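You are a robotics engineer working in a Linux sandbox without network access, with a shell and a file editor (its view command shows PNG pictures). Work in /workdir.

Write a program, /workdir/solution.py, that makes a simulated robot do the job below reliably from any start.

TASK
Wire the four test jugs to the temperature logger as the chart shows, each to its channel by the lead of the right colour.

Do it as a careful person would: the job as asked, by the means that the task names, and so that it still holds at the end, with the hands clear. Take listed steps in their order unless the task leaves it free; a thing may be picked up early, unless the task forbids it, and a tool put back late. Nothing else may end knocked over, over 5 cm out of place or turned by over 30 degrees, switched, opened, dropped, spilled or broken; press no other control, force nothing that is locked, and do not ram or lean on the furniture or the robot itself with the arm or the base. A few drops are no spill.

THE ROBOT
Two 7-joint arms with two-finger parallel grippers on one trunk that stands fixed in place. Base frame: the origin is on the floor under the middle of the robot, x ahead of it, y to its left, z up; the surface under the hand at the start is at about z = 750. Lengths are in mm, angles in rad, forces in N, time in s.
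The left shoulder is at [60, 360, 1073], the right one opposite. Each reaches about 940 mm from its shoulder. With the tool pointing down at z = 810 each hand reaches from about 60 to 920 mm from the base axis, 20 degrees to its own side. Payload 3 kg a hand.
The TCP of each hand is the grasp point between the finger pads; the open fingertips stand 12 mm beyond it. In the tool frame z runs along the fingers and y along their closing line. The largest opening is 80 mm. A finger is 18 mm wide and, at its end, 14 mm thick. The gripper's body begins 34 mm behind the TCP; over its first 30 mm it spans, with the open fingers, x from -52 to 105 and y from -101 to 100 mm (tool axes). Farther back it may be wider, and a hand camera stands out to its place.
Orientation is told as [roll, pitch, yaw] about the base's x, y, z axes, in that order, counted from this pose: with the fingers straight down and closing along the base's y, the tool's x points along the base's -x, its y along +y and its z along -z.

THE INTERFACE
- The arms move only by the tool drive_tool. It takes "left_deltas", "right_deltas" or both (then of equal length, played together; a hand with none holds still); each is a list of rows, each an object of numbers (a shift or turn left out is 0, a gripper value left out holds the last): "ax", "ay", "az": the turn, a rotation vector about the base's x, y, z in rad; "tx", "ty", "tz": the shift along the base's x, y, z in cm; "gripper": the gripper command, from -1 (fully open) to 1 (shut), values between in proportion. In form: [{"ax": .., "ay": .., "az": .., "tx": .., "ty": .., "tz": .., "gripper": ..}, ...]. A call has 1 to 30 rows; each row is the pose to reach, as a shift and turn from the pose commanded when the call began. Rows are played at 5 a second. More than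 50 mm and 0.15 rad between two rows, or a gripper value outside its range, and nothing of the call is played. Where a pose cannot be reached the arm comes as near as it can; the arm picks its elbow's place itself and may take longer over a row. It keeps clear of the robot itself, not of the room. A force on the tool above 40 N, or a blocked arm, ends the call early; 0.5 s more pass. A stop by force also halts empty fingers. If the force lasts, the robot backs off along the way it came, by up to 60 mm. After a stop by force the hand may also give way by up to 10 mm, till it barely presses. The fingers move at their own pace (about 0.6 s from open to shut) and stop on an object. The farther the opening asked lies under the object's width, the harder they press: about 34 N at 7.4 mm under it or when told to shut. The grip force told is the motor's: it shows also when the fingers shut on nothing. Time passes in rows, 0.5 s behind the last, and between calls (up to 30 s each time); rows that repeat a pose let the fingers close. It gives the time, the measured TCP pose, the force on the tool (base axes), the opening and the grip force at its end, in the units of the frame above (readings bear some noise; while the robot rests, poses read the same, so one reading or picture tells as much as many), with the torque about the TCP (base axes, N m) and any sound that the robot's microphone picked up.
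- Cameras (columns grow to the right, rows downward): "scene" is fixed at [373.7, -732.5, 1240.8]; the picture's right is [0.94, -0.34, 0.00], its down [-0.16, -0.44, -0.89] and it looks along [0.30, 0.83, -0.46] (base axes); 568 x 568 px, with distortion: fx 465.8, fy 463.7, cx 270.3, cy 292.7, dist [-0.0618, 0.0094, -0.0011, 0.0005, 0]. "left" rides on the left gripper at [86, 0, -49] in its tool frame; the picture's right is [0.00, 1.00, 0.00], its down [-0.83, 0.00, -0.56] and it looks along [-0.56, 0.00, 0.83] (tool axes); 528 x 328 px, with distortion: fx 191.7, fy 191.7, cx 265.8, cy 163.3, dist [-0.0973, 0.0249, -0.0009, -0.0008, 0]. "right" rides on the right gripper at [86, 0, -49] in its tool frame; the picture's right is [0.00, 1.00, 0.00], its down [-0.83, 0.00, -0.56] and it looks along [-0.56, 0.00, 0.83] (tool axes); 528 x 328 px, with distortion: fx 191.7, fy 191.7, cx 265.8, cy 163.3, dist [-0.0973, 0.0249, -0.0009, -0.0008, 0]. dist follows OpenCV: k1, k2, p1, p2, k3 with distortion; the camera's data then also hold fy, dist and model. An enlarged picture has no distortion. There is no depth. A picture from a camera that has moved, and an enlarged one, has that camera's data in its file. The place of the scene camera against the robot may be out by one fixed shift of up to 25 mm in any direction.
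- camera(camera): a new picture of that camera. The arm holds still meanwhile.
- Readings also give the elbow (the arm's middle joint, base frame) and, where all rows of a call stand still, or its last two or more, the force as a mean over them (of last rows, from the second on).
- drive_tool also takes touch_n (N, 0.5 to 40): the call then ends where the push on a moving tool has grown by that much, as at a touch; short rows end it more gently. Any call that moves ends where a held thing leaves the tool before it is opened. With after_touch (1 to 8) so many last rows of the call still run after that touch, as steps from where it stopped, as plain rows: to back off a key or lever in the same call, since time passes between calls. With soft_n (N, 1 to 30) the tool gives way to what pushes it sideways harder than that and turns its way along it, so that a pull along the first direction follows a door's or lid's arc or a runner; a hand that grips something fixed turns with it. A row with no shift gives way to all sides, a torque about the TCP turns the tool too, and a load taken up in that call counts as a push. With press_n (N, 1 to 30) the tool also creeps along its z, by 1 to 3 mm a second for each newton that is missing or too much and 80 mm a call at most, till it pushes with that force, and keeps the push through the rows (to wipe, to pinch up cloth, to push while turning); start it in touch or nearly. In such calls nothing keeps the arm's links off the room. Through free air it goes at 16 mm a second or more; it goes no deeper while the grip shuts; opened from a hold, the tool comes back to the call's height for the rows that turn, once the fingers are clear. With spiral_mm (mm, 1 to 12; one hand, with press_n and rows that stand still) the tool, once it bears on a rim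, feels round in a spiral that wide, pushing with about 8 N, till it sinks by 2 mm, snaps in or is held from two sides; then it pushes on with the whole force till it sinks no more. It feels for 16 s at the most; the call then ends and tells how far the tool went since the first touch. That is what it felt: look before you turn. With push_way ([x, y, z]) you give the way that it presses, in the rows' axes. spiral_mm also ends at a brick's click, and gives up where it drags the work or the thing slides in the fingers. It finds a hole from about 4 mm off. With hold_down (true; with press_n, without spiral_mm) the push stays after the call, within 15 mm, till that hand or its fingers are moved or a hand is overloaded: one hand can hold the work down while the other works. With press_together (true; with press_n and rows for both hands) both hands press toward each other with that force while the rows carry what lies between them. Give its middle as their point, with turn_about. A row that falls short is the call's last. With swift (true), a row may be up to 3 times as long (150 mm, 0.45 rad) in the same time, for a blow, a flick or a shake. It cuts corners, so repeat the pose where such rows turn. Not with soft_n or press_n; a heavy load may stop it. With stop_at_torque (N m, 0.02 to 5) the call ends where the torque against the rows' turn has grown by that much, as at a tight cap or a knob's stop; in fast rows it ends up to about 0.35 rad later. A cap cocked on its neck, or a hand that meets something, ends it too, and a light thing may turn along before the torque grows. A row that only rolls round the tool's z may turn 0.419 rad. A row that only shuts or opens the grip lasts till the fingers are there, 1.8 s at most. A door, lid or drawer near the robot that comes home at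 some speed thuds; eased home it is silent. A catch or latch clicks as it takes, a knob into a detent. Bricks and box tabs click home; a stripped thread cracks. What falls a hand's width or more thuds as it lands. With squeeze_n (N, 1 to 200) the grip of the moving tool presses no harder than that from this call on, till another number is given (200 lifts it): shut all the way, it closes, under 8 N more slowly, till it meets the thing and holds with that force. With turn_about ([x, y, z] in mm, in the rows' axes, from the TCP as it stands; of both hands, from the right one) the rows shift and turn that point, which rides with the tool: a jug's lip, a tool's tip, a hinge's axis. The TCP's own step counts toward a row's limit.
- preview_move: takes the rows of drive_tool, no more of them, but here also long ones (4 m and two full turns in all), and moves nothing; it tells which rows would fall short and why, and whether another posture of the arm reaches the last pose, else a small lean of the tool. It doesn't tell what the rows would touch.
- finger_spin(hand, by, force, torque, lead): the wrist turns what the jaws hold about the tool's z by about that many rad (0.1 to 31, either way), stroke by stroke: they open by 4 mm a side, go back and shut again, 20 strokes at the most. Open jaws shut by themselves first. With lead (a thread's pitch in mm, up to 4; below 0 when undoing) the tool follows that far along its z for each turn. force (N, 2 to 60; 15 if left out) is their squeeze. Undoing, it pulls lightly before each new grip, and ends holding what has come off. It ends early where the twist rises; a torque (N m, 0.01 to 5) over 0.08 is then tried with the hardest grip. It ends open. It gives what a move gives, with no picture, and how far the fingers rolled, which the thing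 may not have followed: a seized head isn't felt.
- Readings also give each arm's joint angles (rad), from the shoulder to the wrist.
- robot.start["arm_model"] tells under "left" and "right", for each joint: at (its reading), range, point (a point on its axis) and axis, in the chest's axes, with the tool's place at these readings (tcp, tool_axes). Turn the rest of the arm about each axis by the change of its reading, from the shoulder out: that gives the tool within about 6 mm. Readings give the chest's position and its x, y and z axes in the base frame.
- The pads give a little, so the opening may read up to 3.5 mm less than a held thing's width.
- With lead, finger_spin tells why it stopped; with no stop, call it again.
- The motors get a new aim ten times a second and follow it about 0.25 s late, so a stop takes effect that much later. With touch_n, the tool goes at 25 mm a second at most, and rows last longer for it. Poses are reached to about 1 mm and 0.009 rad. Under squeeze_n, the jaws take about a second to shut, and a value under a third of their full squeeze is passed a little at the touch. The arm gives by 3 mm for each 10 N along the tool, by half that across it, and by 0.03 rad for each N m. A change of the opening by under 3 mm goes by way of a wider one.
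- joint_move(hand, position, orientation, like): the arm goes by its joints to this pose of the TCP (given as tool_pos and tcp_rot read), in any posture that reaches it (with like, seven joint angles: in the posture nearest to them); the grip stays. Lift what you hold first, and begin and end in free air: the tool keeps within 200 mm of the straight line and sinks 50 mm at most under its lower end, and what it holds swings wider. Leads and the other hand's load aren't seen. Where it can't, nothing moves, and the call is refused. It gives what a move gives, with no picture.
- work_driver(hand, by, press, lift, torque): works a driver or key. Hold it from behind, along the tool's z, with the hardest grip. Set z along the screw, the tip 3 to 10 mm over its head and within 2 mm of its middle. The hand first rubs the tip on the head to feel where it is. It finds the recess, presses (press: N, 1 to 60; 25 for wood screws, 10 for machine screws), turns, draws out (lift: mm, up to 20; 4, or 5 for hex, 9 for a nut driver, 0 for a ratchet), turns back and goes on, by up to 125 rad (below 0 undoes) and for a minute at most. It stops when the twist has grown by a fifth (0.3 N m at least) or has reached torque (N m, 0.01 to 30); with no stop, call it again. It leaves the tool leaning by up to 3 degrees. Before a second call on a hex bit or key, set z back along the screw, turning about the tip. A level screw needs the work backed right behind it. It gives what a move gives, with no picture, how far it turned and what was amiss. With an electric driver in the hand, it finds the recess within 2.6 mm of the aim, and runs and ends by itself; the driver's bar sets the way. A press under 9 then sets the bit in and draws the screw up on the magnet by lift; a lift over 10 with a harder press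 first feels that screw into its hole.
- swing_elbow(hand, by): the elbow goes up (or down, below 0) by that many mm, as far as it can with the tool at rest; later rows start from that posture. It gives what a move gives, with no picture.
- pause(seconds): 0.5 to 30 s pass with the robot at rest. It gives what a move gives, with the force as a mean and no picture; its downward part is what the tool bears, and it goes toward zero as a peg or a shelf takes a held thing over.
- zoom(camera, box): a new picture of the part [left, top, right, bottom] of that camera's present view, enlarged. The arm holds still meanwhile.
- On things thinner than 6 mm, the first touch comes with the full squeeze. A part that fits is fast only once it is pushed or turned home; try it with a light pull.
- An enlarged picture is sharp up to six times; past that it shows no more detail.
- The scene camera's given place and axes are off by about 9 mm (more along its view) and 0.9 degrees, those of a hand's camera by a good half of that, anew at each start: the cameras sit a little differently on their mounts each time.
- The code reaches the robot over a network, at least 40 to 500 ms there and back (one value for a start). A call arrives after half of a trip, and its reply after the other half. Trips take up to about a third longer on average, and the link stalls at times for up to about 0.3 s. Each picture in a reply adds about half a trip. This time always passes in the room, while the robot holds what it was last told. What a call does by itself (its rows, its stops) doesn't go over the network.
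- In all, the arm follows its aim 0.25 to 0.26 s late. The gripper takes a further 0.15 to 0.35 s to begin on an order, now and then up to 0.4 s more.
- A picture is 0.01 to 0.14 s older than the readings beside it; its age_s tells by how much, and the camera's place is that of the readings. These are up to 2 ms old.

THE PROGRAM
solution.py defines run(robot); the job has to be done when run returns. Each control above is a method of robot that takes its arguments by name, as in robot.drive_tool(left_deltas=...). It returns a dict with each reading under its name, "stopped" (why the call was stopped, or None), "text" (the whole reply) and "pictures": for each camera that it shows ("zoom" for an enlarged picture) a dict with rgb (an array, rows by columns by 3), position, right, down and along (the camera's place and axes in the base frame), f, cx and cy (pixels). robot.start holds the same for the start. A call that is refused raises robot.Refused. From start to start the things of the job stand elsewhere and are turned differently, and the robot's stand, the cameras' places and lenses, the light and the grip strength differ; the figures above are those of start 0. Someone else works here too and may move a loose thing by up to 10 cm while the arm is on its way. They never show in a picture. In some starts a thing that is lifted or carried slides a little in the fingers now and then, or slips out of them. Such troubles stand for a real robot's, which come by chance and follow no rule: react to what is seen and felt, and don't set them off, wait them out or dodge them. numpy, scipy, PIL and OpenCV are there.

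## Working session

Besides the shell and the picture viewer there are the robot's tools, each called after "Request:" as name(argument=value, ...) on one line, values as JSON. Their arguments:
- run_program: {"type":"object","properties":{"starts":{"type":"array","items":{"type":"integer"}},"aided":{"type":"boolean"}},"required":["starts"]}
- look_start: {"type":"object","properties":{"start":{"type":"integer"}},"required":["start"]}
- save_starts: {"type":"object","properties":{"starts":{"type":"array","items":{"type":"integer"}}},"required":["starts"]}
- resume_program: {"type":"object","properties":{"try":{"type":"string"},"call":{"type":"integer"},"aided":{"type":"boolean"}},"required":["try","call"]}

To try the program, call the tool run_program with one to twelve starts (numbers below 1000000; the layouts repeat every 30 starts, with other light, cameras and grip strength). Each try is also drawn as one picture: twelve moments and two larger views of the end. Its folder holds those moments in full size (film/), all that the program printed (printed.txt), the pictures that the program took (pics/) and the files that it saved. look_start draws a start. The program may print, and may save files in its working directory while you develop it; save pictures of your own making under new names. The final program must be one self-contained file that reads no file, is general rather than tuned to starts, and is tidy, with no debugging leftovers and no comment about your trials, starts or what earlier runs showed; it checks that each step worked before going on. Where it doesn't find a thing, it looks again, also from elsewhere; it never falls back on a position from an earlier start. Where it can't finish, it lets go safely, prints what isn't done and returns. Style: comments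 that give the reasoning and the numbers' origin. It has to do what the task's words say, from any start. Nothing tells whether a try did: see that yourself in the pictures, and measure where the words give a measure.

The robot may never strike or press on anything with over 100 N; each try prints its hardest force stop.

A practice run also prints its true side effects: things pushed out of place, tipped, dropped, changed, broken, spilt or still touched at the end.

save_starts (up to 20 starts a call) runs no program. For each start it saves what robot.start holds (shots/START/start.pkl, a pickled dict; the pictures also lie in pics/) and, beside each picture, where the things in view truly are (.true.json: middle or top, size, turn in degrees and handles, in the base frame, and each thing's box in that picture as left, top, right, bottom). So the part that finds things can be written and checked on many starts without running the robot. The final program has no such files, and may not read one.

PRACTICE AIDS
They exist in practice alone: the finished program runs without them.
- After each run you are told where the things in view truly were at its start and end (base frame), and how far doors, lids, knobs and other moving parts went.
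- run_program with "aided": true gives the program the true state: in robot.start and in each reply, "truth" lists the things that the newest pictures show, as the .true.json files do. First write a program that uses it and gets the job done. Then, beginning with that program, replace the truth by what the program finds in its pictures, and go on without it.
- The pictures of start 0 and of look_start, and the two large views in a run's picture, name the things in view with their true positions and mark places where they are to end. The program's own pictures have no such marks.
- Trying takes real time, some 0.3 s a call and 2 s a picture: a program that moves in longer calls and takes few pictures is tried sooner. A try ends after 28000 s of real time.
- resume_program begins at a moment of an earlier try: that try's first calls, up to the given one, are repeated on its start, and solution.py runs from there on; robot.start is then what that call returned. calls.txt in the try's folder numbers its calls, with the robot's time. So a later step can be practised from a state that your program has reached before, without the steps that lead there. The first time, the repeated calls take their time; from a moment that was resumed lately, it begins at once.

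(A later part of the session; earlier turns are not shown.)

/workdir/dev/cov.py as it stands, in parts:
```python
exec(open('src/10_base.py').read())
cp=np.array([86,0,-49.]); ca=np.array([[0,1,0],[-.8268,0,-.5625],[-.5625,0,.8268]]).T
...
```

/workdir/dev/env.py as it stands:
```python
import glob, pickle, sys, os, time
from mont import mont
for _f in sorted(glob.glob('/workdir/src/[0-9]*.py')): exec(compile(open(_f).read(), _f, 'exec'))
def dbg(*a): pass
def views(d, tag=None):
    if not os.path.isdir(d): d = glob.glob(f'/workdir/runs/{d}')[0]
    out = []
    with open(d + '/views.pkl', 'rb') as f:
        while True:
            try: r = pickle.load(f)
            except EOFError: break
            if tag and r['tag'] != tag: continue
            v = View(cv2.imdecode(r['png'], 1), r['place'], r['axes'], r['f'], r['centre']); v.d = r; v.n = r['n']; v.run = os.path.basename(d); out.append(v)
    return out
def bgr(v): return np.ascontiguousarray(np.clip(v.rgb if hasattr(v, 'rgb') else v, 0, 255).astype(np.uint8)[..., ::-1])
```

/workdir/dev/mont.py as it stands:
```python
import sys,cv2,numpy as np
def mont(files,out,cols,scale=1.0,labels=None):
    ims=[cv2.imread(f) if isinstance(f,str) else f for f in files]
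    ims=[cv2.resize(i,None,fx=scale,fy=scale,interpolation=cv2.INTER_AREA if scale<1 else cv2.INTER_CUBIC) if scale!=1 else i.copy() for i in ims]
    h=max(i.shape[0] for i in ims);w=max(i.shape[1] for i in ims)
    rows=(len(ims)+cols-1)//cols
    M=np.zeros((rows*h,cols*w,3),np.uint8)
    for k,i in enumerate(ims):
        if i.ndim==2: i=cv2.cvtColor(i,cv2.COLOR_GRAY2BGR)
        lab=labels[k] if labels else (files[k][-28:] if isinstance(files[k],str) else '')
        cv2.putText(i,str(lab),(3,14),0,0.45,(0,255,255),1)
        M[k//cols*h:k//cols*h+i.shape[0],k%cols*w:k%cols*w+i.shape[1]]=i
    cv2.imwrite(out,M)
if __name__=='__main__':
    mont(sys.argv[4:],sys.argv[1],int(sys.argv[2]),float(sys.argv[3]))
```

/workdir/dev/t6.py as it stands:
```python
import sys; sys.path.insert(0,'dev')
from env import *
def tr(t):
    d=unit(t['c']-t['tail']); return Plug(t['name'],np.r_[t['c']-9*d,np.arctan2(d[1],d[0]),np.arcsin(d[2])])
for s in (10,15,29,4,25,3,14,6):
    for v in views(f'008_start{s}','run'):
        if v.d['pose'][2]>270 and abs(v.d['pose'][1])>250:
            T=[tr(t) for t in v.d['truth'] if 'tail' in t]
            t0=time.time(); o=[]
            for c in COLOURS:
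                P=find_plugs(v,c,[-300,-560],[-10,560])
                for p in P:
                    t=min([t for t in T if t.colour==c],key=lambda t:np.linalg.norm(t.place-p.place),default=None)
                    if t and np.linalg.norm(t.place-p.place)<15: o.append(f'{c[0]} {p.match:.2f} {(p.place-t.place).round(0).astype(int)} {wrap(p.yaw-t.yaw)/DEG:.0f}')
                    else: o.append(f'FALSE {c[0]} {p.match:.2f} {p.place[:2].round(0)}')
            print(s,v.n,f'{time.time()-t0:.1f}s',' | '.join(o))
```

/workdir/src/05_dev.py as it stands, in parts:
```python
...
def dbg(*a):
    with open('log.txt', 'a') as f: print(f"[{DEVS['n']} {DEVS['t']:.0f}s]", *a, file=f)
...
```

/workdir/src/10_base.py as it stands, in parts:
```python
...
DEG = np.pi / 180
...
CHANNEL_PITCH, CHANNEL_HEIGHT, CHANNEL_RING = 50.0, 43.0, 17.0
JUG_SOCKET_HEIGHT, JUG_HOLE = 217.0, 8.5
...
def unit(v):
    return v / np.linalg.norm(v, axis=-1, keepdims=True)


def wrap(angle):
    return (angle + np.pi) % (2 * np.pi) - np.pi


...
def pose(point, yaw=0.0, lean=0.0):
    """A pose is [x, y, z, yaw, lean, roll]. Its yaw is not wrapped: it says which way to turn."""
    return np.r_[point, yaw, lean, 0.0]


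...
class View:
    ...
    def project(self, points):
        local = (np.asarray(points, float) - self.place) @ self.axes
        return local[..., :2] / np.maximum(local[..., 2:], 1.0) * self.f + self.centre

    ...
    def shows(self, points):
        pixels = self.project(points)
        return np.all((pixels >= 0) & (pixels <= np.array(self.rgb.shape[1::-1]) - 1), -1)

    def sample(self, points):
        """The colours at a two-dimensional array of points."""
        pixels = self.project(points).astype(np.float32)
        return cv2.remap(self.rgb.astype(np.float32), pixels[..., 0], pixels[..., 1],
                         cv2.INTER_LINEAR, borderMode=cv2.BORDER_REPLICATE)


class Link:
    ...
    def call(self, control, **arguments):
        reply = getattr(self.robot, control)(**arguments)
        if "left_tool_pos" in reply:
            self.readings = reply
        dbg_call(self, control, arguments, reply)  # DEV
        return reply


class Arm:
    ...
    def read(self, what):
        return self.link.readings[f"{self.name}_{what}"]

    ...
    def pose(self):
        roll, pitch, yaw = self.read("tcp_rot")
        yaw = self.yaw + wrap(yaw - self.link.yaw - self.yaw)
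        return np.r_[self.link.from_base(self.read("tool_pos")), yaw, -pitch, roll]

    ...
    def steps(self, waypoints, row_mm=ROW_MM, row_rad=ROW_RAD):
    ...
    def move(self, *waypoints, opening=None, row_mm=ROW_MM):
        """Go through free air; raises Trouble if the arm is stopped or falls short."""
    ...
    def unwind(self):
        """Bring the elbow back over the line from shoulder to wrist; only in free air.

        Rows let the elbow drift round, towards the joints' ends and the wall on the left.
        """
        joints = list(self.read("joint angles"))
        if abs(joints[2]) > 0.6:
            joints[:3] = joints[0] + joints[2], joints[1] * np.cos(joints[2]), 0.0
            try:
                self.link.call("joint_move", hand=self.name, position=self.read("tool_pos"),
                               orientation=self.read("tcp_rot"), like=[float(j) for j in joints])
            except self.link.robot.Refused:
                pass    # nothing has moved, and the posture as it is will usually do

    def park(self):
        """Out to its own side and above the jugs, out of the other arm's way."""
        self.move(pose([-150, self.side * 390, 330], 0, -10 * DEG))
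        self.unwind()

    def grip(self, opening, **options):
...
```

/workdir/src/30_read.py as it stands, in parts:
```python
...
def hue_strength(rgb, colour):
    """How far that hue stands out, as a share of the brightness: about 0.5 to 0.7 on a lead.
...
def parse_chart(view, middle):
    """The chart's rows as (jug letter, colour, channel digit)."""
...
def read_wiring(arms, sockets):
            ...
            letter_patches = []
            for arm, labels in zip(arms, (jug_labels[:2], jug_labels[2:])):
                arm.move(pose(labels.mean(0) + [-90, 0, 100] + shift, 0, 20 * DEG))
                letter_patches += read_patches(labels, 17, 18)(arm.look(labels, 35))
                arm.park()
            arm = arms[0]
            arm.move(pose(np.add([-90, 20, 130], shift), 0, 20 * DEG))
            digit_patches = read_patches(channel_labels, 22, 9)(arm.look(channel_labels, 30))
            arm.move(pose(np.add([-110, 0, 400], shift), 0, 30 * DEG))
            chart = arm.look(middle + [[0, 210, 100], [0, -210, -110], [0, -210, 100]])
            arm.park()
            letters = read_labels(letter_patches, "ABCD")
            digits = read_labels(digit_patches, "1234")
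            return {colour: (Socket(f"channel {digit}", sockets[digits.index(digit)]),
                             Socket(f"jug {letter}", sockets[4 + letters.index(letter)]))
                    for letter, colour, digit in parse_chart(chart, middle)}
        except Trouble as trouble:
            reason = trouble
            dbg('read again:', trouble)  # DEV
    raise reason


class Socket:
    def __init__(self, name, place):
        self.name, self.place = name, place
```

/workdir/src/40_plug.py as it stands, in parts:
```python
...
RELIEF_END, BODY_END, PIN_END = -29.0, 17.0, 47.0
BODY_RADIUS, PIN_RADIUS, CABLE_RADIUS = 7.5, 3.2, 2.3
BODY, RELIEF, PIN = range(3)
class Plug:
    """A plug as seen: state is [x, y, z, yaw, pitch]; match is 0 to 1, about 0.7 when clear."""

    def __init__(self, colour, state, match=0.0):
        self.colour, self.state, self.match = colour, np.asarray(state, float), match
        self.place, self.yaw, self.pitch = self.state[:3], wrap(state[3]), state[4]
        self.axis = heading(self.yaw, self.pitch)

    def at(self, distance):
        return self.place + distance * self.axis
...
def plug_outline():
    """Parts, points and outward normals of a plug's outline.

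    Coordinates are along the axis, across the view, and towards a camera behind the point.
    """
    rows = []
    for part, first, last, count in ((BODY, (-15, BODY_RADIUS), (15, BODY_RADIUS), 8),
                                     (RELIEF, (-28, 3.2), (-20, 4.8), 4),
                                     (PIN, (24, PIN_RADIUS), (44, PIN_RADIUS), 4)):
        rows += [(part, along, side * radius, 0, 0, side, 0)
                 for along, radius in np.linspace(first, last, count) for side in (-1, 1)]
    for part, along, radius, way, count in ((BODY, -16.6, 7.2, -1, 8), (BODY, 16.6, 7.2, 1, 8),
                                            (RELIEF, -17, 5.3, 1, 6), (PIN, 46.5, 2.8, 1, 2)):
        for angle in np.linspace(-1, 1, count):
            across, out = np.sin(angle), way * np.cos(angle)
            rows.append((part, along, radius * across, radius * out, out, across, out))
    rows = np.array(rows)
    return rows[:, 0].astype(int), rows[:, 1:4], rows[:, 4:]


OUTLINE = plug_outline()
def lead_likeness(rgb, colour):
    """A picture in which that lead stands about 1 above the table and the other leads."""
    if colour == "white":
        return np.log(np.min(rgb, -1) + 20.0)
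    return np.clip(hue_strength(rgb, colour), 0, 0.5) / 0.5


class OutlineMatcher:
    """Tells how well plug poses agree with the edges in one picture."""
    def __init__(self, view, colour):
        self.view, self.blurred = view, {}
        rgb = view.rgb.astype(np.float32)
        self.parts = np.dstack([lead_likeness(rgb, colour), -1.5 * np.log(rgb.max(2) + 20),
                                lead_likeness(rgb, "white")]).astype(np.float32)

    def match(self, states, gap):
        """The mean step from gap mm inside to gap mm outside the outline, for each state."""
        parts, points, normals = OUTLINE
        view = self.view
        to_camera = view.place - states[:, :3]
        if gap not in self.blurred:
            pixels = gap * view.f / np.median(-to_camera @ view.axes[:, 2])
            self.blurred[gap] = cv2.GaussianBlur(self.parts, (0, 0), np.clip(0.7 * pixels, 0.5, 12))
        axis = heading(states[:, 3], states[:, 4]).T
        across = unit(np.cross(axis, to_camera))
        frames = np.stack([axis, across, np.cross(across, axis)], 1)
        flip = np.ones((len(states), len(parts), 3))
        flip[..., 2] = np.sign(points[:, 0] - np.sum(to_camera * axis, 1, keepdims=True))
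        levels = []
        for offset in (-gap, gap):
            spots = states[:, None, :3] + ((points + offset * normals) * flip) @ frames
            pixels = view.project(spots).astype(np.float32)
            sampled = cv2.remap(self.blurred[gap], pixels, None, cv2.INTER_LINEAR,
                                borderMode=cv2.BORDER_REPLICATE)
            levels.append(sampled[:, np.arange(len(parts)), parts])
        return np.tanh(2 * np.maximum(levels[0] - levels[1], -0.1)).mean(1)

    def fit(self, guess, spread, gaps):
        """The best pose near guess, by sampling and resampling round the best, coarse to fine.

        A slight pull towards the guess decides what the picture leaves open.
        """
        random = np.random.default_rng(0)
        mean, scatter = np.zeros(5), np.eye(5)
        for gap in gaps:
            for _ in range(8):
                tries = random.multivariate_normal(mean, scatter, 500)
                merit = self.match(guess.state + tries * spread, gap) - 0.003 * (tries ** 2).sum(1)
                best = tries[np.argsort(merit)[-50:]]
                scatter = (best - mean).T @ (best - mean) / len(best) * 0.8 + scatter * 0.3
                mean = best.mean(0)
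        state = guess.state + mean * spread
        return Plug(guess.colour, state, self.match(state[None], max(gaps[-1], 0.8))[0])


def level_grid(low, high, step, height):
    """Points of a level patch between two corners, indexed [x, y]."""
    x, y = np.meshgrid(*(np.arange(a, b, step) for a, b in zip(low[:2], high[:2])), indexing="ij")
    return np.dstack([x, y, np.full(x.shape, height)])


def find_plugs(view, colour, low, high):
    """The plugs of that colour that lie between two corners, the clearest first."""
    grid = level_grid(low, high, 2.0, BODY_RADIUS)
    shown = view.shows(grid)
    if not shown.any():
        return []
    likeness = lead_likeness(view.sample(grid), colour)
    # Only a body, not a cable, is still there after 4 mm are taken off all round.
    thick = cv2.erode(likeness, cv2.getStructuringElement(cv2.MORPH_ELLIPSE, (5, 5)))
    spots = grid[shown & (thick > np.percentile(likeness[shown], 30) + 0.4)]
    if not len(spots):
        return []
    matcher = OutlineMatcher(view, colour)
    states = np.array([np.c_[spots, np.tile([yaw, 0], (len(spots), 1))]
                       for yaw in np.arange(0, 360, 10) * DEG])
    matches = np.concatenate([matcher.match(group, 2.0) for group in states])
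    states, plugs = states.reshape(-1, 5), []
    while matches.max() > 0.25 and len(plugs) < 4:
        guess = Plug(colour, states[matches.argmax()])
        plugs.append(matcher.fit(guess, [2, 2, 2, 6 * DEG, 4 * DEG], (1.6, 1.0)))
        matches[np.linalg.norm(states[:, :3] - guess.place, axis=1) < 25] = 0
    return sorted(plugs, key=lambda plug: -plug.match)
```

```bash
cd /workdir && python3 - <<'E'
import re
p='src/40_plug.py'; s=open(p).read()
s=s.replace("""                                     (RELIEF, (-28, 3.2), (-20, 4.8), 4),
""","""                                     (BODY, (-36, CABLE_RADIUS), (-32, CABLE_RADIUS), 2),
                                     (RELIEF, (-28, 3.2), (-20, 4.8), 4),
""")
s=s.replace("""        self.parts = np.dstack([lead_likeness(rgb, colour), -1.5 * np.log(rgb.max(2) + 20),
                                lead_likeness(rgb, "white")]).astype(np.float32)
""","""        blackness = -2 * np.log(np.minimum(rgb.max(2), np.median(rgb.max(2))) + 20)
        self.parts = np.dstack([lead_likeness(rgb, colour), blackness,
                                lead_likeness(rgb, "white")]).astype(np.float32)
""")
open(p,'w').write(s)
E
python3 dev/t6.py | cut -c1-170 | sed -n '1,8p'
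cat >> dev/env.py <<'E'
def tr(t):
    d=unit(t['c']-t['tail']); return Plug(t['name'],np.r_[t['c']-9*d,np.arctan2(d[1],d[0]),np.arcsin(d[2])])
def draw(v,p,im=None,col=(0,255,255)):
    im=bgr(v) if im is None else im
    parts,pts,_=OUTLINE; tc=v.place-p.place; w=unit(np.cross(p.axis,tc)); F=np.array([p.axis,w,np.cross(w,p.axis)])
    q=pts.copy(); q[:,2]*=np.sign(q[:,0]-tc@p.axis)
    for x,y in v.project(p.place+q@F): cv2.circle(im,(int(round(x)),int(round(y))),1,col,-1)
    return im
E
cat > dev/t7.py <<'E'
import sys; sys.path.insert(0,'dev')
from env import *
rng=np.random.default_rng(1); ims=[]; E=[]
for s in (10,15,29,4,25,3,14,6):
    for v in views(f'008_start{s}','run'):
        if v.d['pose'][2]<100 and v.d['width']>20:
            T=[tr(t) for t in v.d['truth'] if 'tail' in t]
            if not T: continue
            t=min(T,key=lambda t:np.linalg.norm(t.place-v.d['loc']['c']))
            if np.linalg.norm(t.place-v.d['loc']['c'])>8: continue
            t0=time.time()
            P=find_plugs(v,t.colour,t.place-20,t.place+20)
            if not P: print(s,v.n,'none',t); ims.append(bgr(v)); continue
            p=OutlineMatcher(v,t.colour).fit(P[0],[2,2,3,3*DEG,6*DEG],(0.8,0.5))
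            e=np.r_[p.place-t.place,wrap(p.yaw-t.yaw)/DEG,(p.pitch-t.pitch)/DEG,p.match,p.place[2]+v.d['origin'][2]-750]; E.append(e)
            if abs(e[:3]).max()>3.5 or abs(e[3:5]).max()>5 or p.match<.55: print(s,v.n,t.colour,e.round(2),round(time.time()-t0,1)); ims.append(draw(v,p))
E=np.array(E); print(len(E),np.median(E,0),E.std(0))
mont(ims[:9],'v/a.png',3,.75)
E
python3 dev/t7.py
```

```text
10 57 5.3s r 0.78 [-1 -1  3] 0 | y 0.70 [ 0 -1  5] 1 | b 0.67 [-2 -1  2] 1 | w 0.87 [-1  0  2] -2 | FALSE w 0.39 [-11. 345.] | FALSE w 0.31 [-10. 140.] | FALSE w 0.31 [-1
10 95 1.3s r 0.70 [0 1 0] 0 | y 0.68 [0 2 3] -1 | b 0.68 [-1  2  3] -0 | w 0.79 [-1  2  3] 2 | FALSE w 0.37 [ -13. -140.] | FALSE w 0.36 [ -13. -344.] | FALSE w 0.31 [ -2
15 57 5.0s r 0.87 [2 0 4] 2 | y 0.76 [1 0 5] -1 | b 0.72 [0 0 2] -1 | w 0.91 [ 0 -1  0] -0 | FALSE w 0.44 [-21. 334.] | FALSE w 0.36 [-11. 140.] | FALSE w 0.32 [-20. 307.
15 95 1.2s r 0.74 [0 2 3] -3 | y 0.65 [-1  2  4] -1 | b 0.70 [-2  2  3] 1 | w 0.53 [-1  3 -5] 4 | FALSE w 0.39 [ -12. -142.] | FALSE w 0.38 [ -11. -346.] | FALSE w 0.29 [
29 57 4.8s r 0.80 [ 1 -1  6] 1 | y 0.66 [0 0 2] -0 | b 0.66 [-2 -1  3] 2 | w 0.85 [ 0 -1  4] -1 | FALSE w 0.39 [-13. 344.] | FALSE w 0.38 [-13. 289.] | FALSE w 0.37 [-12.
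29 94 1.4s r 0.74 [0 0 4] 2 | y 0.71 [-2  1  3] 0 | b 0.74 [-1  0  1] -0 | w 0.54 [ 0  1 -6] -0 | FALSE w 0.39 [ -20. -336.] | FALSE w 0.38 [ -12. -140.] | FALSE w 0.33 [
4 69 3.7s r 0.75 [ 1 -1  2] -0 | y 0.68 [ 1 -1  2] -0 | b 0.69 [ 1 -1  4] 1 | w 0.78 [ 1 -1  1] 0 | FALSE w 0.42 [-12. 345.] | FALSE w 0.36 [-11. 139.] | FALSE w 0.31 [-2
4 107 1.6s r 0.77 [0 0 2] 0 | y 0.77 [-1  1  2] 0 | b 0.59 [1 0 3] -1 | w 0.79 [-1  2  1] 2 | FALSE w 0.37 [ -13. -139.] | FALSE w 0.34 [ -12. -345.] | FALSE w 0.31 [ -12
10 59 white [-2.14  0.03  2.85 -5.26 -2.71  0.79  9.85] 0.4
10 62 blue [  -2.6     0.9     2.03 -163.06    6.94    0.5    10.78] 0.3
10 97 white [-0.93  0.77  1.78  5.98 -3.04  0.81  8.78] 0.3
15 59 white [-0.51  0.15  1.31 -8.29 -5.33  0.83  8.31] 0.3
15 62 blue [-2.38  0.35  2.23 -8.97 -4.5   0.81  9.23] 0.3
15 97 white [11.91  5.82 -6.18  4.2  -1.12  0.62  9.07] 0.3
15 126 blue [-3.68  1.97  3.    5.05 -3.    0.78 10.  ] 0.3
29 59 white [-0.83 -0.03  2.24 -6.2  -2.99  0.84  9.24] 0.3
29 75 yellow [ 0.65 -4.29  3.43 -0.24  0.57  0.67 10.43] 0.3
29 88 blue [-1.85  0.11  2.02 -5.82 -5.18  0.69  9.77] 0.3
29 96 white [10.57  6.52 -5.67  3.04 -0.32  0.64  9.83] 0.4
29 125 yellow [-4.97 -0.63  3.77  9.2  -8.15  0.74 11.52] 0.3
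4 71 white [-1.99 -0.94  2.38 -5.7  -3.32  0.83  9.38] 0.3
25 62 blue [-3.14 -0.7   2.67 -5.12 -2.46  0.78  9.67] 0.3
25 100 blue [-4.07  0.32  2.72  3.7  -2.73  0.78  9.72] 0.3
3 60 white [-0.36  0.25  0.62 -6.36 -4.18  0.83  7.62] 0.3
3 63 yellow [-3.57  1.19  1.93 -5.3  -2.83  0.71  8.93] 0.3
14 48 white [-0.09 -1.02  3.21 -5.14 -2.92  0.87 10.21] 0.3
14 86 white [ 0.3   0.82  3.94  5.72 -3.14  0.84 10.94] 0.3
6 59 white [-1.37 -2.68 -0.69 -8.79 -7.01  0.85  7.31] 0.3
6 88 blue [-5.53 -0.21  1.16 -6.15 -2.83  0.68  8.16] 0.3
6 100 blue [-3.71  0.46  0.6   6.19 -2.55  0.73  7.6 ] 0.3
59 [-0.43  0.25  1.31 -0.33 -1.12  0.69  8.57] [ 2.71  1.73  2.   21.33  2.35  0.08  1.49]
```

View /workdir/v/a.png

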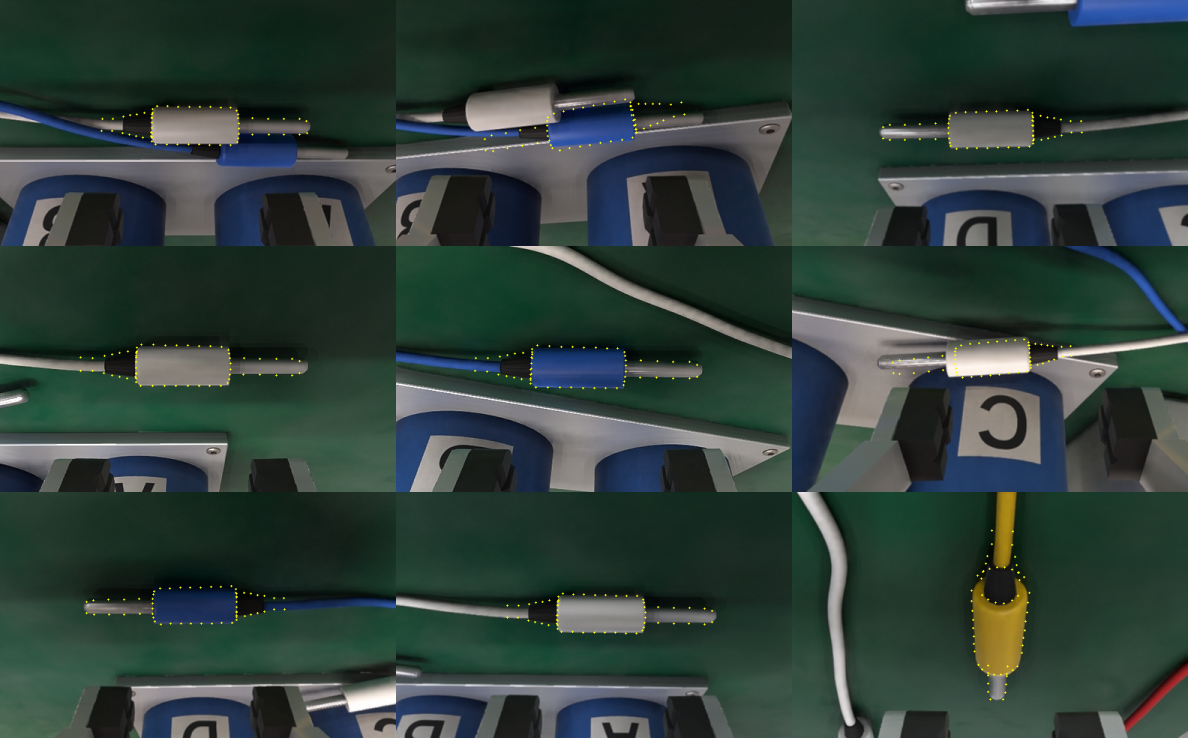

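```bash
cd /workdir && cat > dev/t8.py <<'E'
import sys; sys.path.insert(0,'dev')
from env import *
from geo import grid as gridov
ims=[]
for s,n in ((15,59),(3,63)):
    v=[v for v in views(f'008_start{s}','run') if v.n==n][0]
    t=min([tr(t) for t in v.d['truth'] if 'tail' in t],key=lambda t:np.linalg.norm(t.place-v.d['loc']['c']))
    t.state[2]=757.5-v.d['origin'][2]; t.state[4]=0
    p=OutlineMatcher(v,t.colour).fit(Plug(t.colour,t.state),[2,2,.1,1*DEG,.1*DEG],(1.6,0.8,0.5))
    w=unit(np.cross(p.axis,v.place-p.place))
    a,b=np.meshgrid(np.arange(-35,55,.08),np.arange(-10,10,.08))
    im=bgr(255*(v.sample(p.place+a[...,None]*p.axis+b[...,None]*w)/255)**.6)
    ims.append(gridov(im,.08,5,-35,1,-10,1))
v=[v for v in views(f'008_start25','run') if v.n==71][0]; v2=[v for v in views(f'008_start15','run') if v.n==108][0]
ims.append(np.hstack([bgr(255*(x.rgb/255)**.6) for x in (v,v2)]))
cv2.imwrite('v/a.png',np.vstack([np.pad(i,((0,0),(0,1125-i.shape[1]),(0,0))) for i in ims]))
E
python3 dev/t8.py
```

```text
(no output)
```

View /workdir/v/a.png

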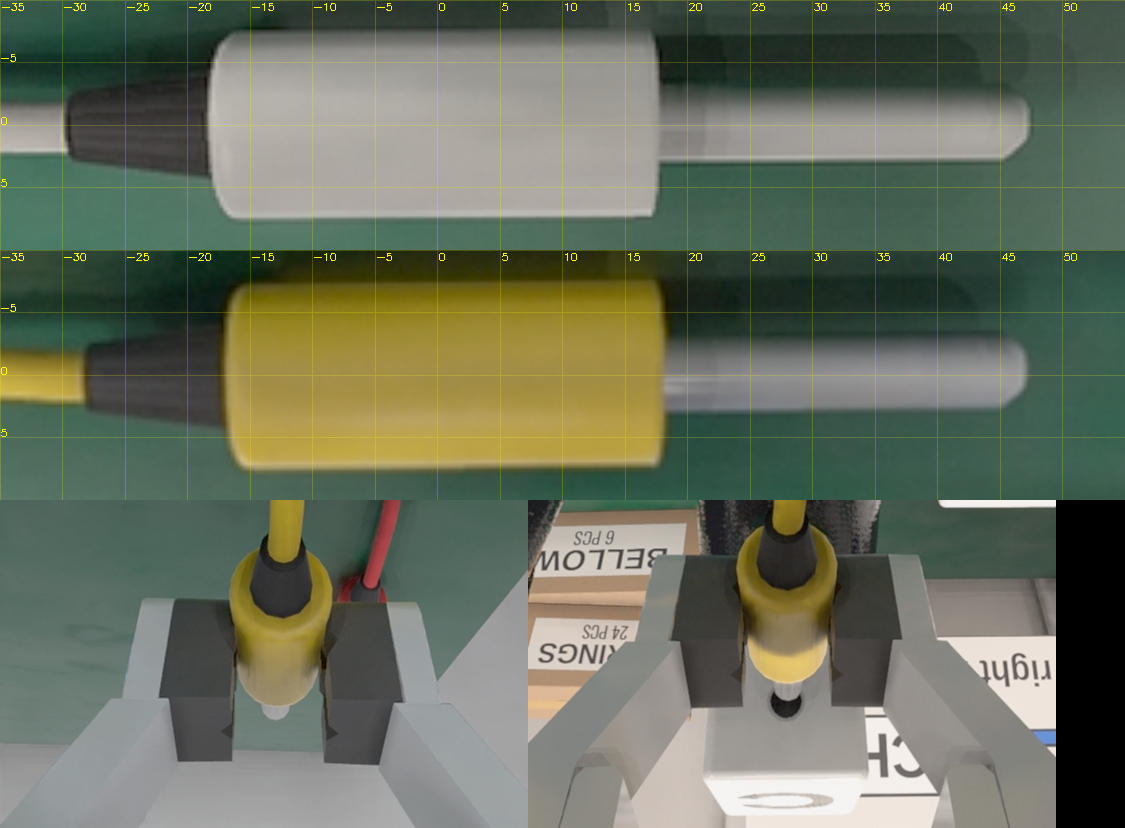

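```bash
cd /workdir && python3 - <<'E'
p='src/40_plug.py'; s=open(p).read()
s=s.replace("7.5, 3.2, 2.3","7.5, 3.0, 2.0").replace("(-28, 3.2), (-20, 4.8)","(-28, 2.9), (-20, 4.1)")
s=s.replace("(BODY, -16.6, 7.2, -1, 8), (BODY, 16.6, 7.2, 1, 8)","(BODY, -16.2, 7.2, -1, 8), (BODY, 16.8, 7.3, 1, 8)").replace("(RELIEF, -17, 5.3, 1, 6), (PIN, 46.5, 2.8, 1, 2)","(RELIEF, -17, 4.5, 1, 6), (PIN, 46, 2.5, 1, 3)")
a=s.index("        blackness ="); b=s.index("    def match(")
s=s[:a]+'''        blackness = -2 * np.log(np.minimum(rgb.max(2), np.median(rgb.max(2))) + 20)
        table = 2 * np.clip(hue_strength(rgb, "green"), 0, 0.4)     # green even in a shadow
        self.parts = np.dstack([lead_likeness(rgb, colour), blackness - table,
                                lead_likeness(rgb, "white") - table]).astype(np.float32)

'''+s[b:]
a=s.index("    def fit("); b=s.index("def level_grid")
s=s[:a].rstrip()+'''


def fit_plug(matchers, guess, spread, gaps):
    """The best pose near guess, by sampling and resampling round the best, coarse to fine.

    spread says how far off guess may be: along, across and up in mm, yaw and pitch in degrees.
    A slight pull towards it decides what the pictures leave open.
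    """
    scale = np.diag(np.multiply(spread, [1, 1, 1, DEG, DEG]))
    scale[:3, :3] = Rotation.from_euler("z", guess.yaw).apply(scale[:3, :3])
    random = np.random.default_rng(0)
    mean, scatter = np.zeros(5), np.eye(5)
    for gap in np.repeat(gaps, 8):
        tries = random.multivariate_normal(mean, scatter, 500)
        merit = np.mean([m.match(guess.state + tries @ scale, gap) for m in matchers], 0)
        best = tries[np.argsort(merit - 0.003 * (tries ** 2).sum(1))[-50:]]
        scatter = 0.8 * (best - mean).T @ (best - mean) / len(best) + 0.3 * scatter
        mean = best.mean(0)
    state = guess.state + mean @ scale
    return Plug(guess.colour, state, matchers[-1].match(state[None], 1.0)[0], matchers)


'''+s[b:]
s=s.replace("plugs.append(matcher.fit(guess, [2, 2, 2, 6 * DEG, 4 * DEG], (1.6, 1.0)))","plugs.append(fit_plug([matcher], guess, [2, 2, 0.7, 6, 2], (1.6, 1.0)))")
s=s.replace("""    def __init__(self, colour, state, match=0.0):
        self.colour, self.state, self.match = colour, np.asarray(state, float), match
""","""    def __init__(self, colour, state, match=0.0, matchers=()):
        self.colour, self.state = colour, np.asarray(state, float)
        self.match, self.matchers = match, matchers
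""")
open(p,'w').write(s)
E
cat > dev/t7.py <<'E'
import sys; sys.path.insert(0,'dev')
from env import *
rng=np.random.default_rng(1); ims=[]; E=[]; H=[]
for s in (10,15,29,4,25,3,14,6):
    for v in views(f'008_start{s}','run'):
        T=[tr(t) for t in v.d['truth'] if 'tail' in t]
        if v.d['pose'][2]>270: top=v; continue
        if not T: continue
        if v.d['width']>20:
            t=min(T,key=lambda t:np.linalg.norm(t.place-v.d['loc']['c']))
            if np.linalg.norm(t.place-v.d['loc']['c'])>1.5: continue
            P=find_plugs(top,t.colour,t.place-20,t.place+20)
            p=fit_plug([*P[0].matchers,OutlineMatcher(v,t.colour)],P[0],[2,2,4,4,7],(2,1,0.6))
            e=np.r_[p.place-t.place,wrap(p.yaw-t.yaw)/DEG,(p.pitch-t.pitch)/DEG,p.match,p.place[2]]; E.append(e)
            if abs(e[:3]).max()>3.5 or abs(e[3:5]).max()>4 or p.match<.6: print(s,v.n,t.colour,e.round(2))
        else:
            q=v.d['pose']; t=min(T,key=lambda t:np.linalg.norm(t.place-q[:3]))
            if np.linalg.norm(t.place-q[:3])>20: continue
            Rz=Rotation.from_euler('z',q[3]).as_matrix()
            g=Plug(t.colour,np.r_[q[:3]+Rz@(np.array([4,0,-7.5])+rng.uniform(-1,1,3)*[5,0,3]),q[3],rng.uniform(-12,12)*DEG])
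            p=fit_plug([OutlineMatcher(v,t.colour)],g,[5,1,3,1,10],(1.6,.8,.4,.25))
            e=np.r_[(p.place-t.place)@Rz,(p.at(47)-t.at(47))@Rz,p.pitch/DEG,t.pitch/DEG,p.match,(p.at(47)-q[:3])@Rz]; H.append(e)
            print('H',s,v.n,t.colour[0],e.round(1)[:8],e[8].round(2),e[9:].round(1)) if s in (15,25,6) else 0
            if s in (15,25): ims.append(draw(v,p)[:,140:390])
E=np.array(E); print(len(E),np.median(E,0),E.std(0)); E=np.array(H); print(len(E),np.median(E,0),E.std(0),E.min(0),E.max(0),sep='\n')
mont(ims[:10],'v/a.png',5,1)
E
python3 dev/t7.py
```

```text
H 15 71 r [-1.8  1.2  0.7 -1.8  0.2  0.2 -0.7  0. ] 0.67 [49.3  0.5 -6.6]
H 15 73 r [-0.9  1.   0.5 -0.9  0.9  0.9  0.5  0. ] 0.67 [50.6  1.3 -5.7]
H 15 84 y [-1.   1.   1.2 -1.   0.7  1.5  0.3  0. ] 0.65 [49.9  0.6 -6.3]
H 15 86 y [-1.5  1.4  0.3 -1.5  1.1  0.5  0.3  0. ] 0.7 [50.1  0.9 -6.7]
H 15 106 y [-2.8 -0.8  1.9 -2.8 -1.   1.8 -0.1  0. ] 0.71 [48.4 -0.6 -5.3]
H 15 108 y [-4.3  1.2  2.5 -4.3  0.5  2.6  0.1  0. ] 0.66 [47.4  1.5 -3.9]
H 15 119 r [-1.1 -0.6  1.3 -1.1 -0.6  1.6  0.3  0. ] 0.78 [48.9 -1.4 -5.8]
H 15 121 r [-2.3  0.9  2.  -2.3  0.4  2.2  0.3  0. ] 0.78 [48.2  0.5 -6. ]
H 25 71 y [-1.6 -0.8  0.5 -1.6 -1.1  0.9  0.5  0. ] 0.74 [ 49.7  -0.6 -10.4]
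H 25 73 y [-1.6 -0.3  1.  -1.6 -0.3  1.5  0.7  0. ] 0.67 [48.8 -0.3 -9.8]
H 25 84 r [-2.6 -0.9  0.  -2.6 -1.  -0.4 -0.5  0. ] 0.68 [48.4 -0.8 -7.6]
H 25 86 r [-2.7 -0.4  1.  -2.7 -0.3  1.1  0.   0. ] 0.74 [49.  -0.4 -7.2]
25 100 blue [-3.73  0.61  2.63  0.41 -0.23  0.85 10.41]
H 25 109 r [-0.4 -0.5  0.4 -0.4 -0.3 -0.8  0.2  1.6] 0.71 [50.3 -0.9 -6.8]
H 25 111 r [-2.6 -0.5  0.8 -2.6 -0.9  1.2  0.5  0. ] 0.68 [48.  -0.7 -6.3]
H 25 122 y [-1.2 -0.7  0.4 -1.2 -1.   1.1  0.8  0. ] 0.73 [50.2 -0.9 -6.4]
H 25 124 y [-2.7  0.2  0.7 -2.7 -0.5  0.1  0.9  1.6] 0.71 [48.3 -0.7 -5.7]
14 51 yellow [ 0.34 -2.17  4.27 -0.65 -1.66  0.81  8.86]
14 86 white [ 0.78  1.    3.87  1.39 -0.11  0.9   8.47]
H 6 68 y [-5.1 -1.1 -0.8 -5.1 -1.3 -0.7  0.   0. ] 0.63 [47.3 -0.9 -8.4]
H 6 70 y [-4.6  0.  -0.8 -4.6  0.4  0.5  1.5  0. ] 0.65 [47.2  0.1 -7. ]
H 6 81 r [-4.1 -0.4 -1.1 -4.1 -0.8 -1.1 -0.   0. ] 0.66 [48.7 -0.9 -8.6]
H 6 83 r [-1.9 -0.4 -1.7 -1.9 -0.1 -1.6  1.6  1.6] 0.72 [50.2 -0.1 -7.8]
H 6 109 y [-2.3  1.4 -1.2 -2.3  0.8 -0.8  0.5  0. ] 0.73 [48.6  0.9 -7.4]
H 6 111 y [-4.1 -0.  -0.7 -4.1  0.2 -0.3  0.6  0. ] 0.66 [47.2 -1.9 -6.8]
H 6 122 r [-1.8  0.8 -1.6 -1.8  1.3 -1.6  0.   0. ] 0.74 [51.3  1.4 -9.7]
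H 6 124 r [-2.  -0.8 -1.6 -2.  -0.8 -1.7  1.5  1.6] 0.76 [51.2 -0.9 -8.4]
53 [-0.25 -0.3   1.22 -0.08 -0.23  0.78  8.61] [1.25 1.26 1.39 0.95 1.25 0.08 1.8 ]
58
[-1.93  0.08  0.83 -1.93 -0.07  1.04  0.46  0.    0.7  49.01  0.13 -6.35]
[1.37 0.76 1.18 1.37 0.84 1.22 0.55 0.67 0.04 1.54 0.81 1.3 ]
[ -5.07  -1.19  -1.68  -5.07  -1.95  -1.68  -0.67  -1.59   0.63  47.16  -1.86 -10.38]
[ 1.28  1.61  2.91  1.27  1.91  3.2   1.63  1.59  0.78 53.07  1.73 -3.92]
```

View /workdir/v/a.png

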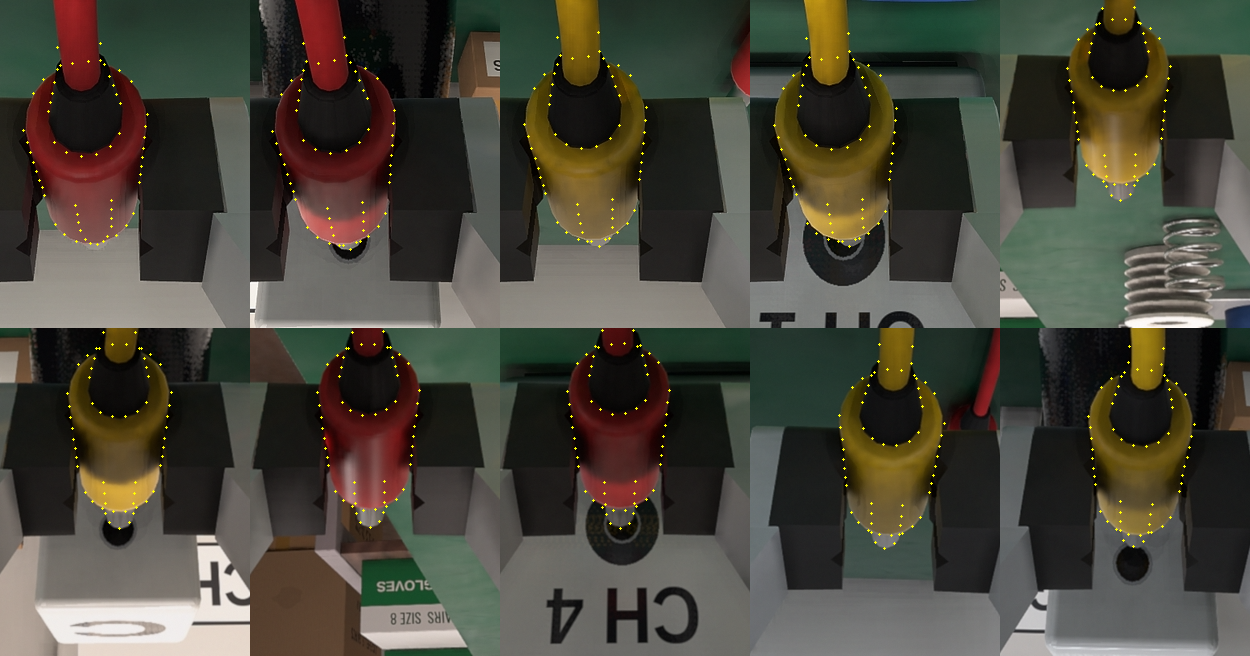

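```bash
cd /workdir && python3 - <<'E'
p='src/40_plug.py'; s=open(p).read()
a=s.index("        flip = np.ones"); b=s.index("        levels = []")
s=s[:a]+'''        camera = np.einsum("nij,nj->ni", frames, to_camera)
        stretch = np.ones((len(states), len(parts), 3))
        stretch[..., 2] = np.sign(points[:, 0] - camera[:, :1])
        # From close by, the grazing rays show a cylinder wider than its diameter.
        stretch[..., 1] += (points[:, 2] == 0) * (points[:, 1] / camera[:, 2:]) ** 2 / 2
'''+s[b:]
s=s.replace("* flip) @ frames","* stretch) @ frames")
s+='''

# The free strip of table in front of the rig ends at the front edge, and on the left at a wall.
TABLE_EDGE, TABLE_END = -270.0, 570.0


class Overview:
    """A picture of part of the table from above, and a map of what lies there."""

    LOW, HIGH = np.array([TABLE_EDGE - 60, -TABLE_END]), np.array([0.0, TABLE_END])

    def __init__(self, view):
        self.view = view
        grid = level_grid(self.LOW, self.HIGH, 1.0, 6.0)
        rgb = cv2.GaussianBlur(view.sample(grid), (0, 0), 0.7)
        # Glare on the mat is pale too, but it is broad and keeps some of the green.
        white, green = lead_likeness(rgb, "white"), hue_strength(rgb, "green")
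        ground = cv2.morphologyEx(white, cv2.MORPH_OPEN, np.ones((11, 11)))
        self.taken = (green < 0.03) | ((white - ground > 0.25) & (green < 0.2))
        self.table = view.shows(grid) & (grid[..., 0] > TABLE_EDGE + 5)

    def plugs(self, colour):
        return [plug for plug in find_plugs(self.view, colour, self.LOW, self.HIGH - [15, 0])
                if plug.match > 0.47]

    def room_beside(self, plug, edge_counts):
        """A function that gives the distance from points to the nearest thing but that plug."""
        free = ~self.taken & self.table if edge_counts else ~(self.taken & self.table)
        free = free.astype(np.uint8)
        for first, last, radius in ((-12, 12, 10), (RELIEF_END, PIN_END, 6)):
            ends = [np.round(plug.at(d)[:2] - self.LOW).astype(int)[::-1] for d in (first, last)]
            cv2.line(free, *(end.tolist() for end in ends), 1, 2 * radius)
        distance = cv2.distanceTransform(free, cv2.DIST_L2, 3)
        return lambda points: ndimage.map_coordinates(
            distance, np.moveaxis(points[..., :2] - self.LOW, -1, 0), order=1)
'''
open(p,'w').write(s)
E
python3 dev/t7.py | tail -5
cat > dev/t8.py <<'E'
import sys; sys.path.insert(0,'dev')
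from env import *
ims=[]
for s in (10,15,29,4,25,3,14,6):
    o=None
    for v in views(f'008_start{s}','run'):
        if v.d['pose'][2]>270 and abs(v.d['pose'][1])>250:
            O=Overview(v); g=level_grid(O.LOW,O.HIGH,1,6); im=bgr(v.sample(g)); im[O.taken]=(255,0,255); im[~O.table]=0
            o=im if o is None else np.maximum(o,im)
    ims.append(o[60:])
mont(ims,'v/a.png',2,.55)
E
python3 dev/t8.py
```

```text
58
[-1.14  0.04  0.62 -1.16 -0.06  0.98  0.77  0.    0.71 50.08  0.09 -6.46]
[1.3  0.76 1.19 1.3  0.84 1.25 0.59 0.67 0.04 1.47 0.79 1.33]
[ -3.61  -1.16  -1.98  -3.62  -1.9   -1.78  -0.32  -1.59   0.63  47.64  -1.99 -10.51]
[ 1.79  1.56  2.52  1.78  1.81  3.16  2.92  1.59  0.78 53.88  1.66 -3.99]
```

View /workdir/v/a.png

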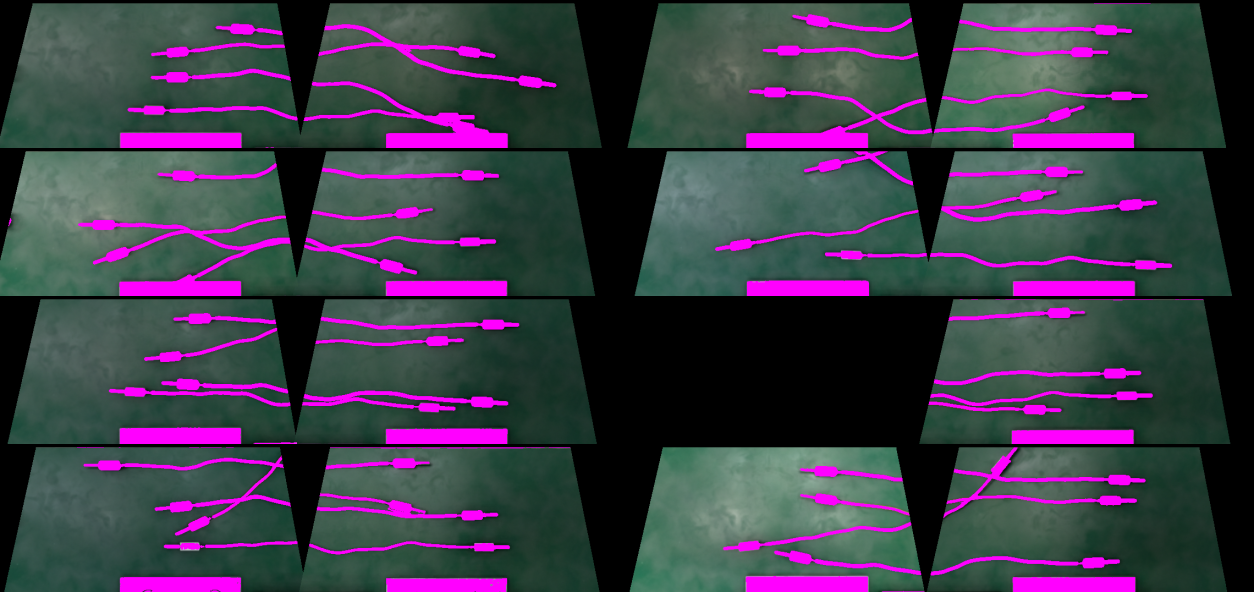

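```bash
cd /workdir && python3 - <<'E'
p='src/40_plug.py'; s=open(p).read()
s=s.replace("np.ones((11, 11)))\n        self.taken = (green < 0.03)","np.ones((21, 21)))\n        self.taken = (green < -0.06)")
open(p,'w').write(s)
p='src/10_base.py'; s=open(p).read()
s=s.replace('''        """Out to its own side and above the jugs, out of the other arm's way."""
        self.move(pose([-150, self.side * 390, 330], 0, -10 * DEG))
        self.unwind()
''','''        """Over the jugs on its own side: out of the other arm's way, and looking at the table."""
        self.move(pose([-90, self.side * 295, 280], 0, -18 * DEG))
        self.unwind()

    def reaches(self, *waypoints):
        rows = self.rows(self.steps(waypoints, 200, 0.7))
        reply = self.link.call("preview_move", **{f"{self.name}_deltas": rows})
        if reply.get(f"{self.name} hand would fall short"): dbg('preview', reply['text'][:300])  # DEV
        return not reply.get(f"{self.name} hand would fall short")
''').replace("abs(joints[2]) > 0.6","abs(joints[2]) > 0.4")
open(p,'w').write(s)
p='src/30_read.py'; s=open(p).read()
s=s.replace("np.add([-110, 0, 400], shift)","np.add([-150, 20, 455], shift)")
s=s.replace('''class Socket:
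    def __init__(self, name, place):
        self.name, self.place = name, place
''','''class Socket:
    """Where a plug belongs; filled says whether it is in."""

    def __init__(self, name, place, diameter, colour):
        self.name, self.place, self.diameter, self.colour = name, place, diameter, colour
        self.filled = False
''')
s=s.replace('''            return {colour: (Socket(f"channel {digit}", sockets[digits.index(digit)]),
                             Socket(f"jug {letter}", sockets[4 + letters.index(letter)]))
                    for letter, colour, digit in parse_chart(chart, middle)}''','''            return {colour: (
                Socket(f"channel {digit}", sockets[digits.index(digit)], CHANNEL_RING, colour),
                Socket(f"jug {letter}", sockets[4 + letters.index(letter)], JUG_HOLE, colour))
                for letter, colour, digit in parse_chart(chart, middle)}''')
open(p,'w').write(s)
E
grep -h -i -m3 "preview\|fall short" runs/00[4567]*/printed.txt runs/00[4567]*/log.txt 2>/dev/null | cut -c1-300 | head; grep -h "touch_n" runs/007_start1/trace.txt | cut -c1-420 | head -8
```

```text
{'stopped': None, 'text': 'left hand would fall short: row 2, 3 (row 2: joint 7 at its end (1 is at the shoulder); short by 41.0 mm and 0.681 rad; no clear posture reaches the last pose from here)', 'left hand would fall short': 'row 2, 3 (row 2: joint 7 at its end (1 is at the shoulder); short by 4
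{'stopped': None, 'text': 'left hand would fall short: row 2, 3 (row 2: joint 2, 7 at its end (1 is at the shoulder); short by 39.0 mm and 0.663 rad; no clear posture reaches the last pose from here)', 'left hand would fall short': 'row 2, 3 (row 2: joint 2, 7 at its end (1 is at the shoulder); shor
{'stopped': None, 'text': 'left hand would fall short: row 2, 3 (row 2: joint 2, 7 at its end (1 is at the shoulder); short by 25.0 mm and 0.401 rad; no clear posture reaches the last pose from here)', 'left hand would fall short': 'row 2, 3 (row 2: joint 2, 7 at its end (1 is at the shoulder); shor
48 73.3 l [-93.1 376.6  24.6] [  9. -15.  -0.] F [-0.2, -0.8, 0.5] w 42.1 [-2.3 -0.7  2.5  2.2  1.4  0.3 -0.9] {'touch_n': 2.5} ["stopped in row 14 (left hand): the force on the tool changed by as much as was asked; the commanded pose now lies on the row's line, as far along as t"]
69 108.6 r [ -72.2 -142.5   23.5] [ 20. -15.   0.] F [-0.4, 0.0, -0.1] w 41.7 [-2.1 -0.8  2.5  2.   1.2  0.4 -0.8] {'touch_n': 2.5} ["stopped in row 15 (right hand): the force on the tool changed by as much as was asked; the commanded pose now lies on the row's line, as far along as "]
```

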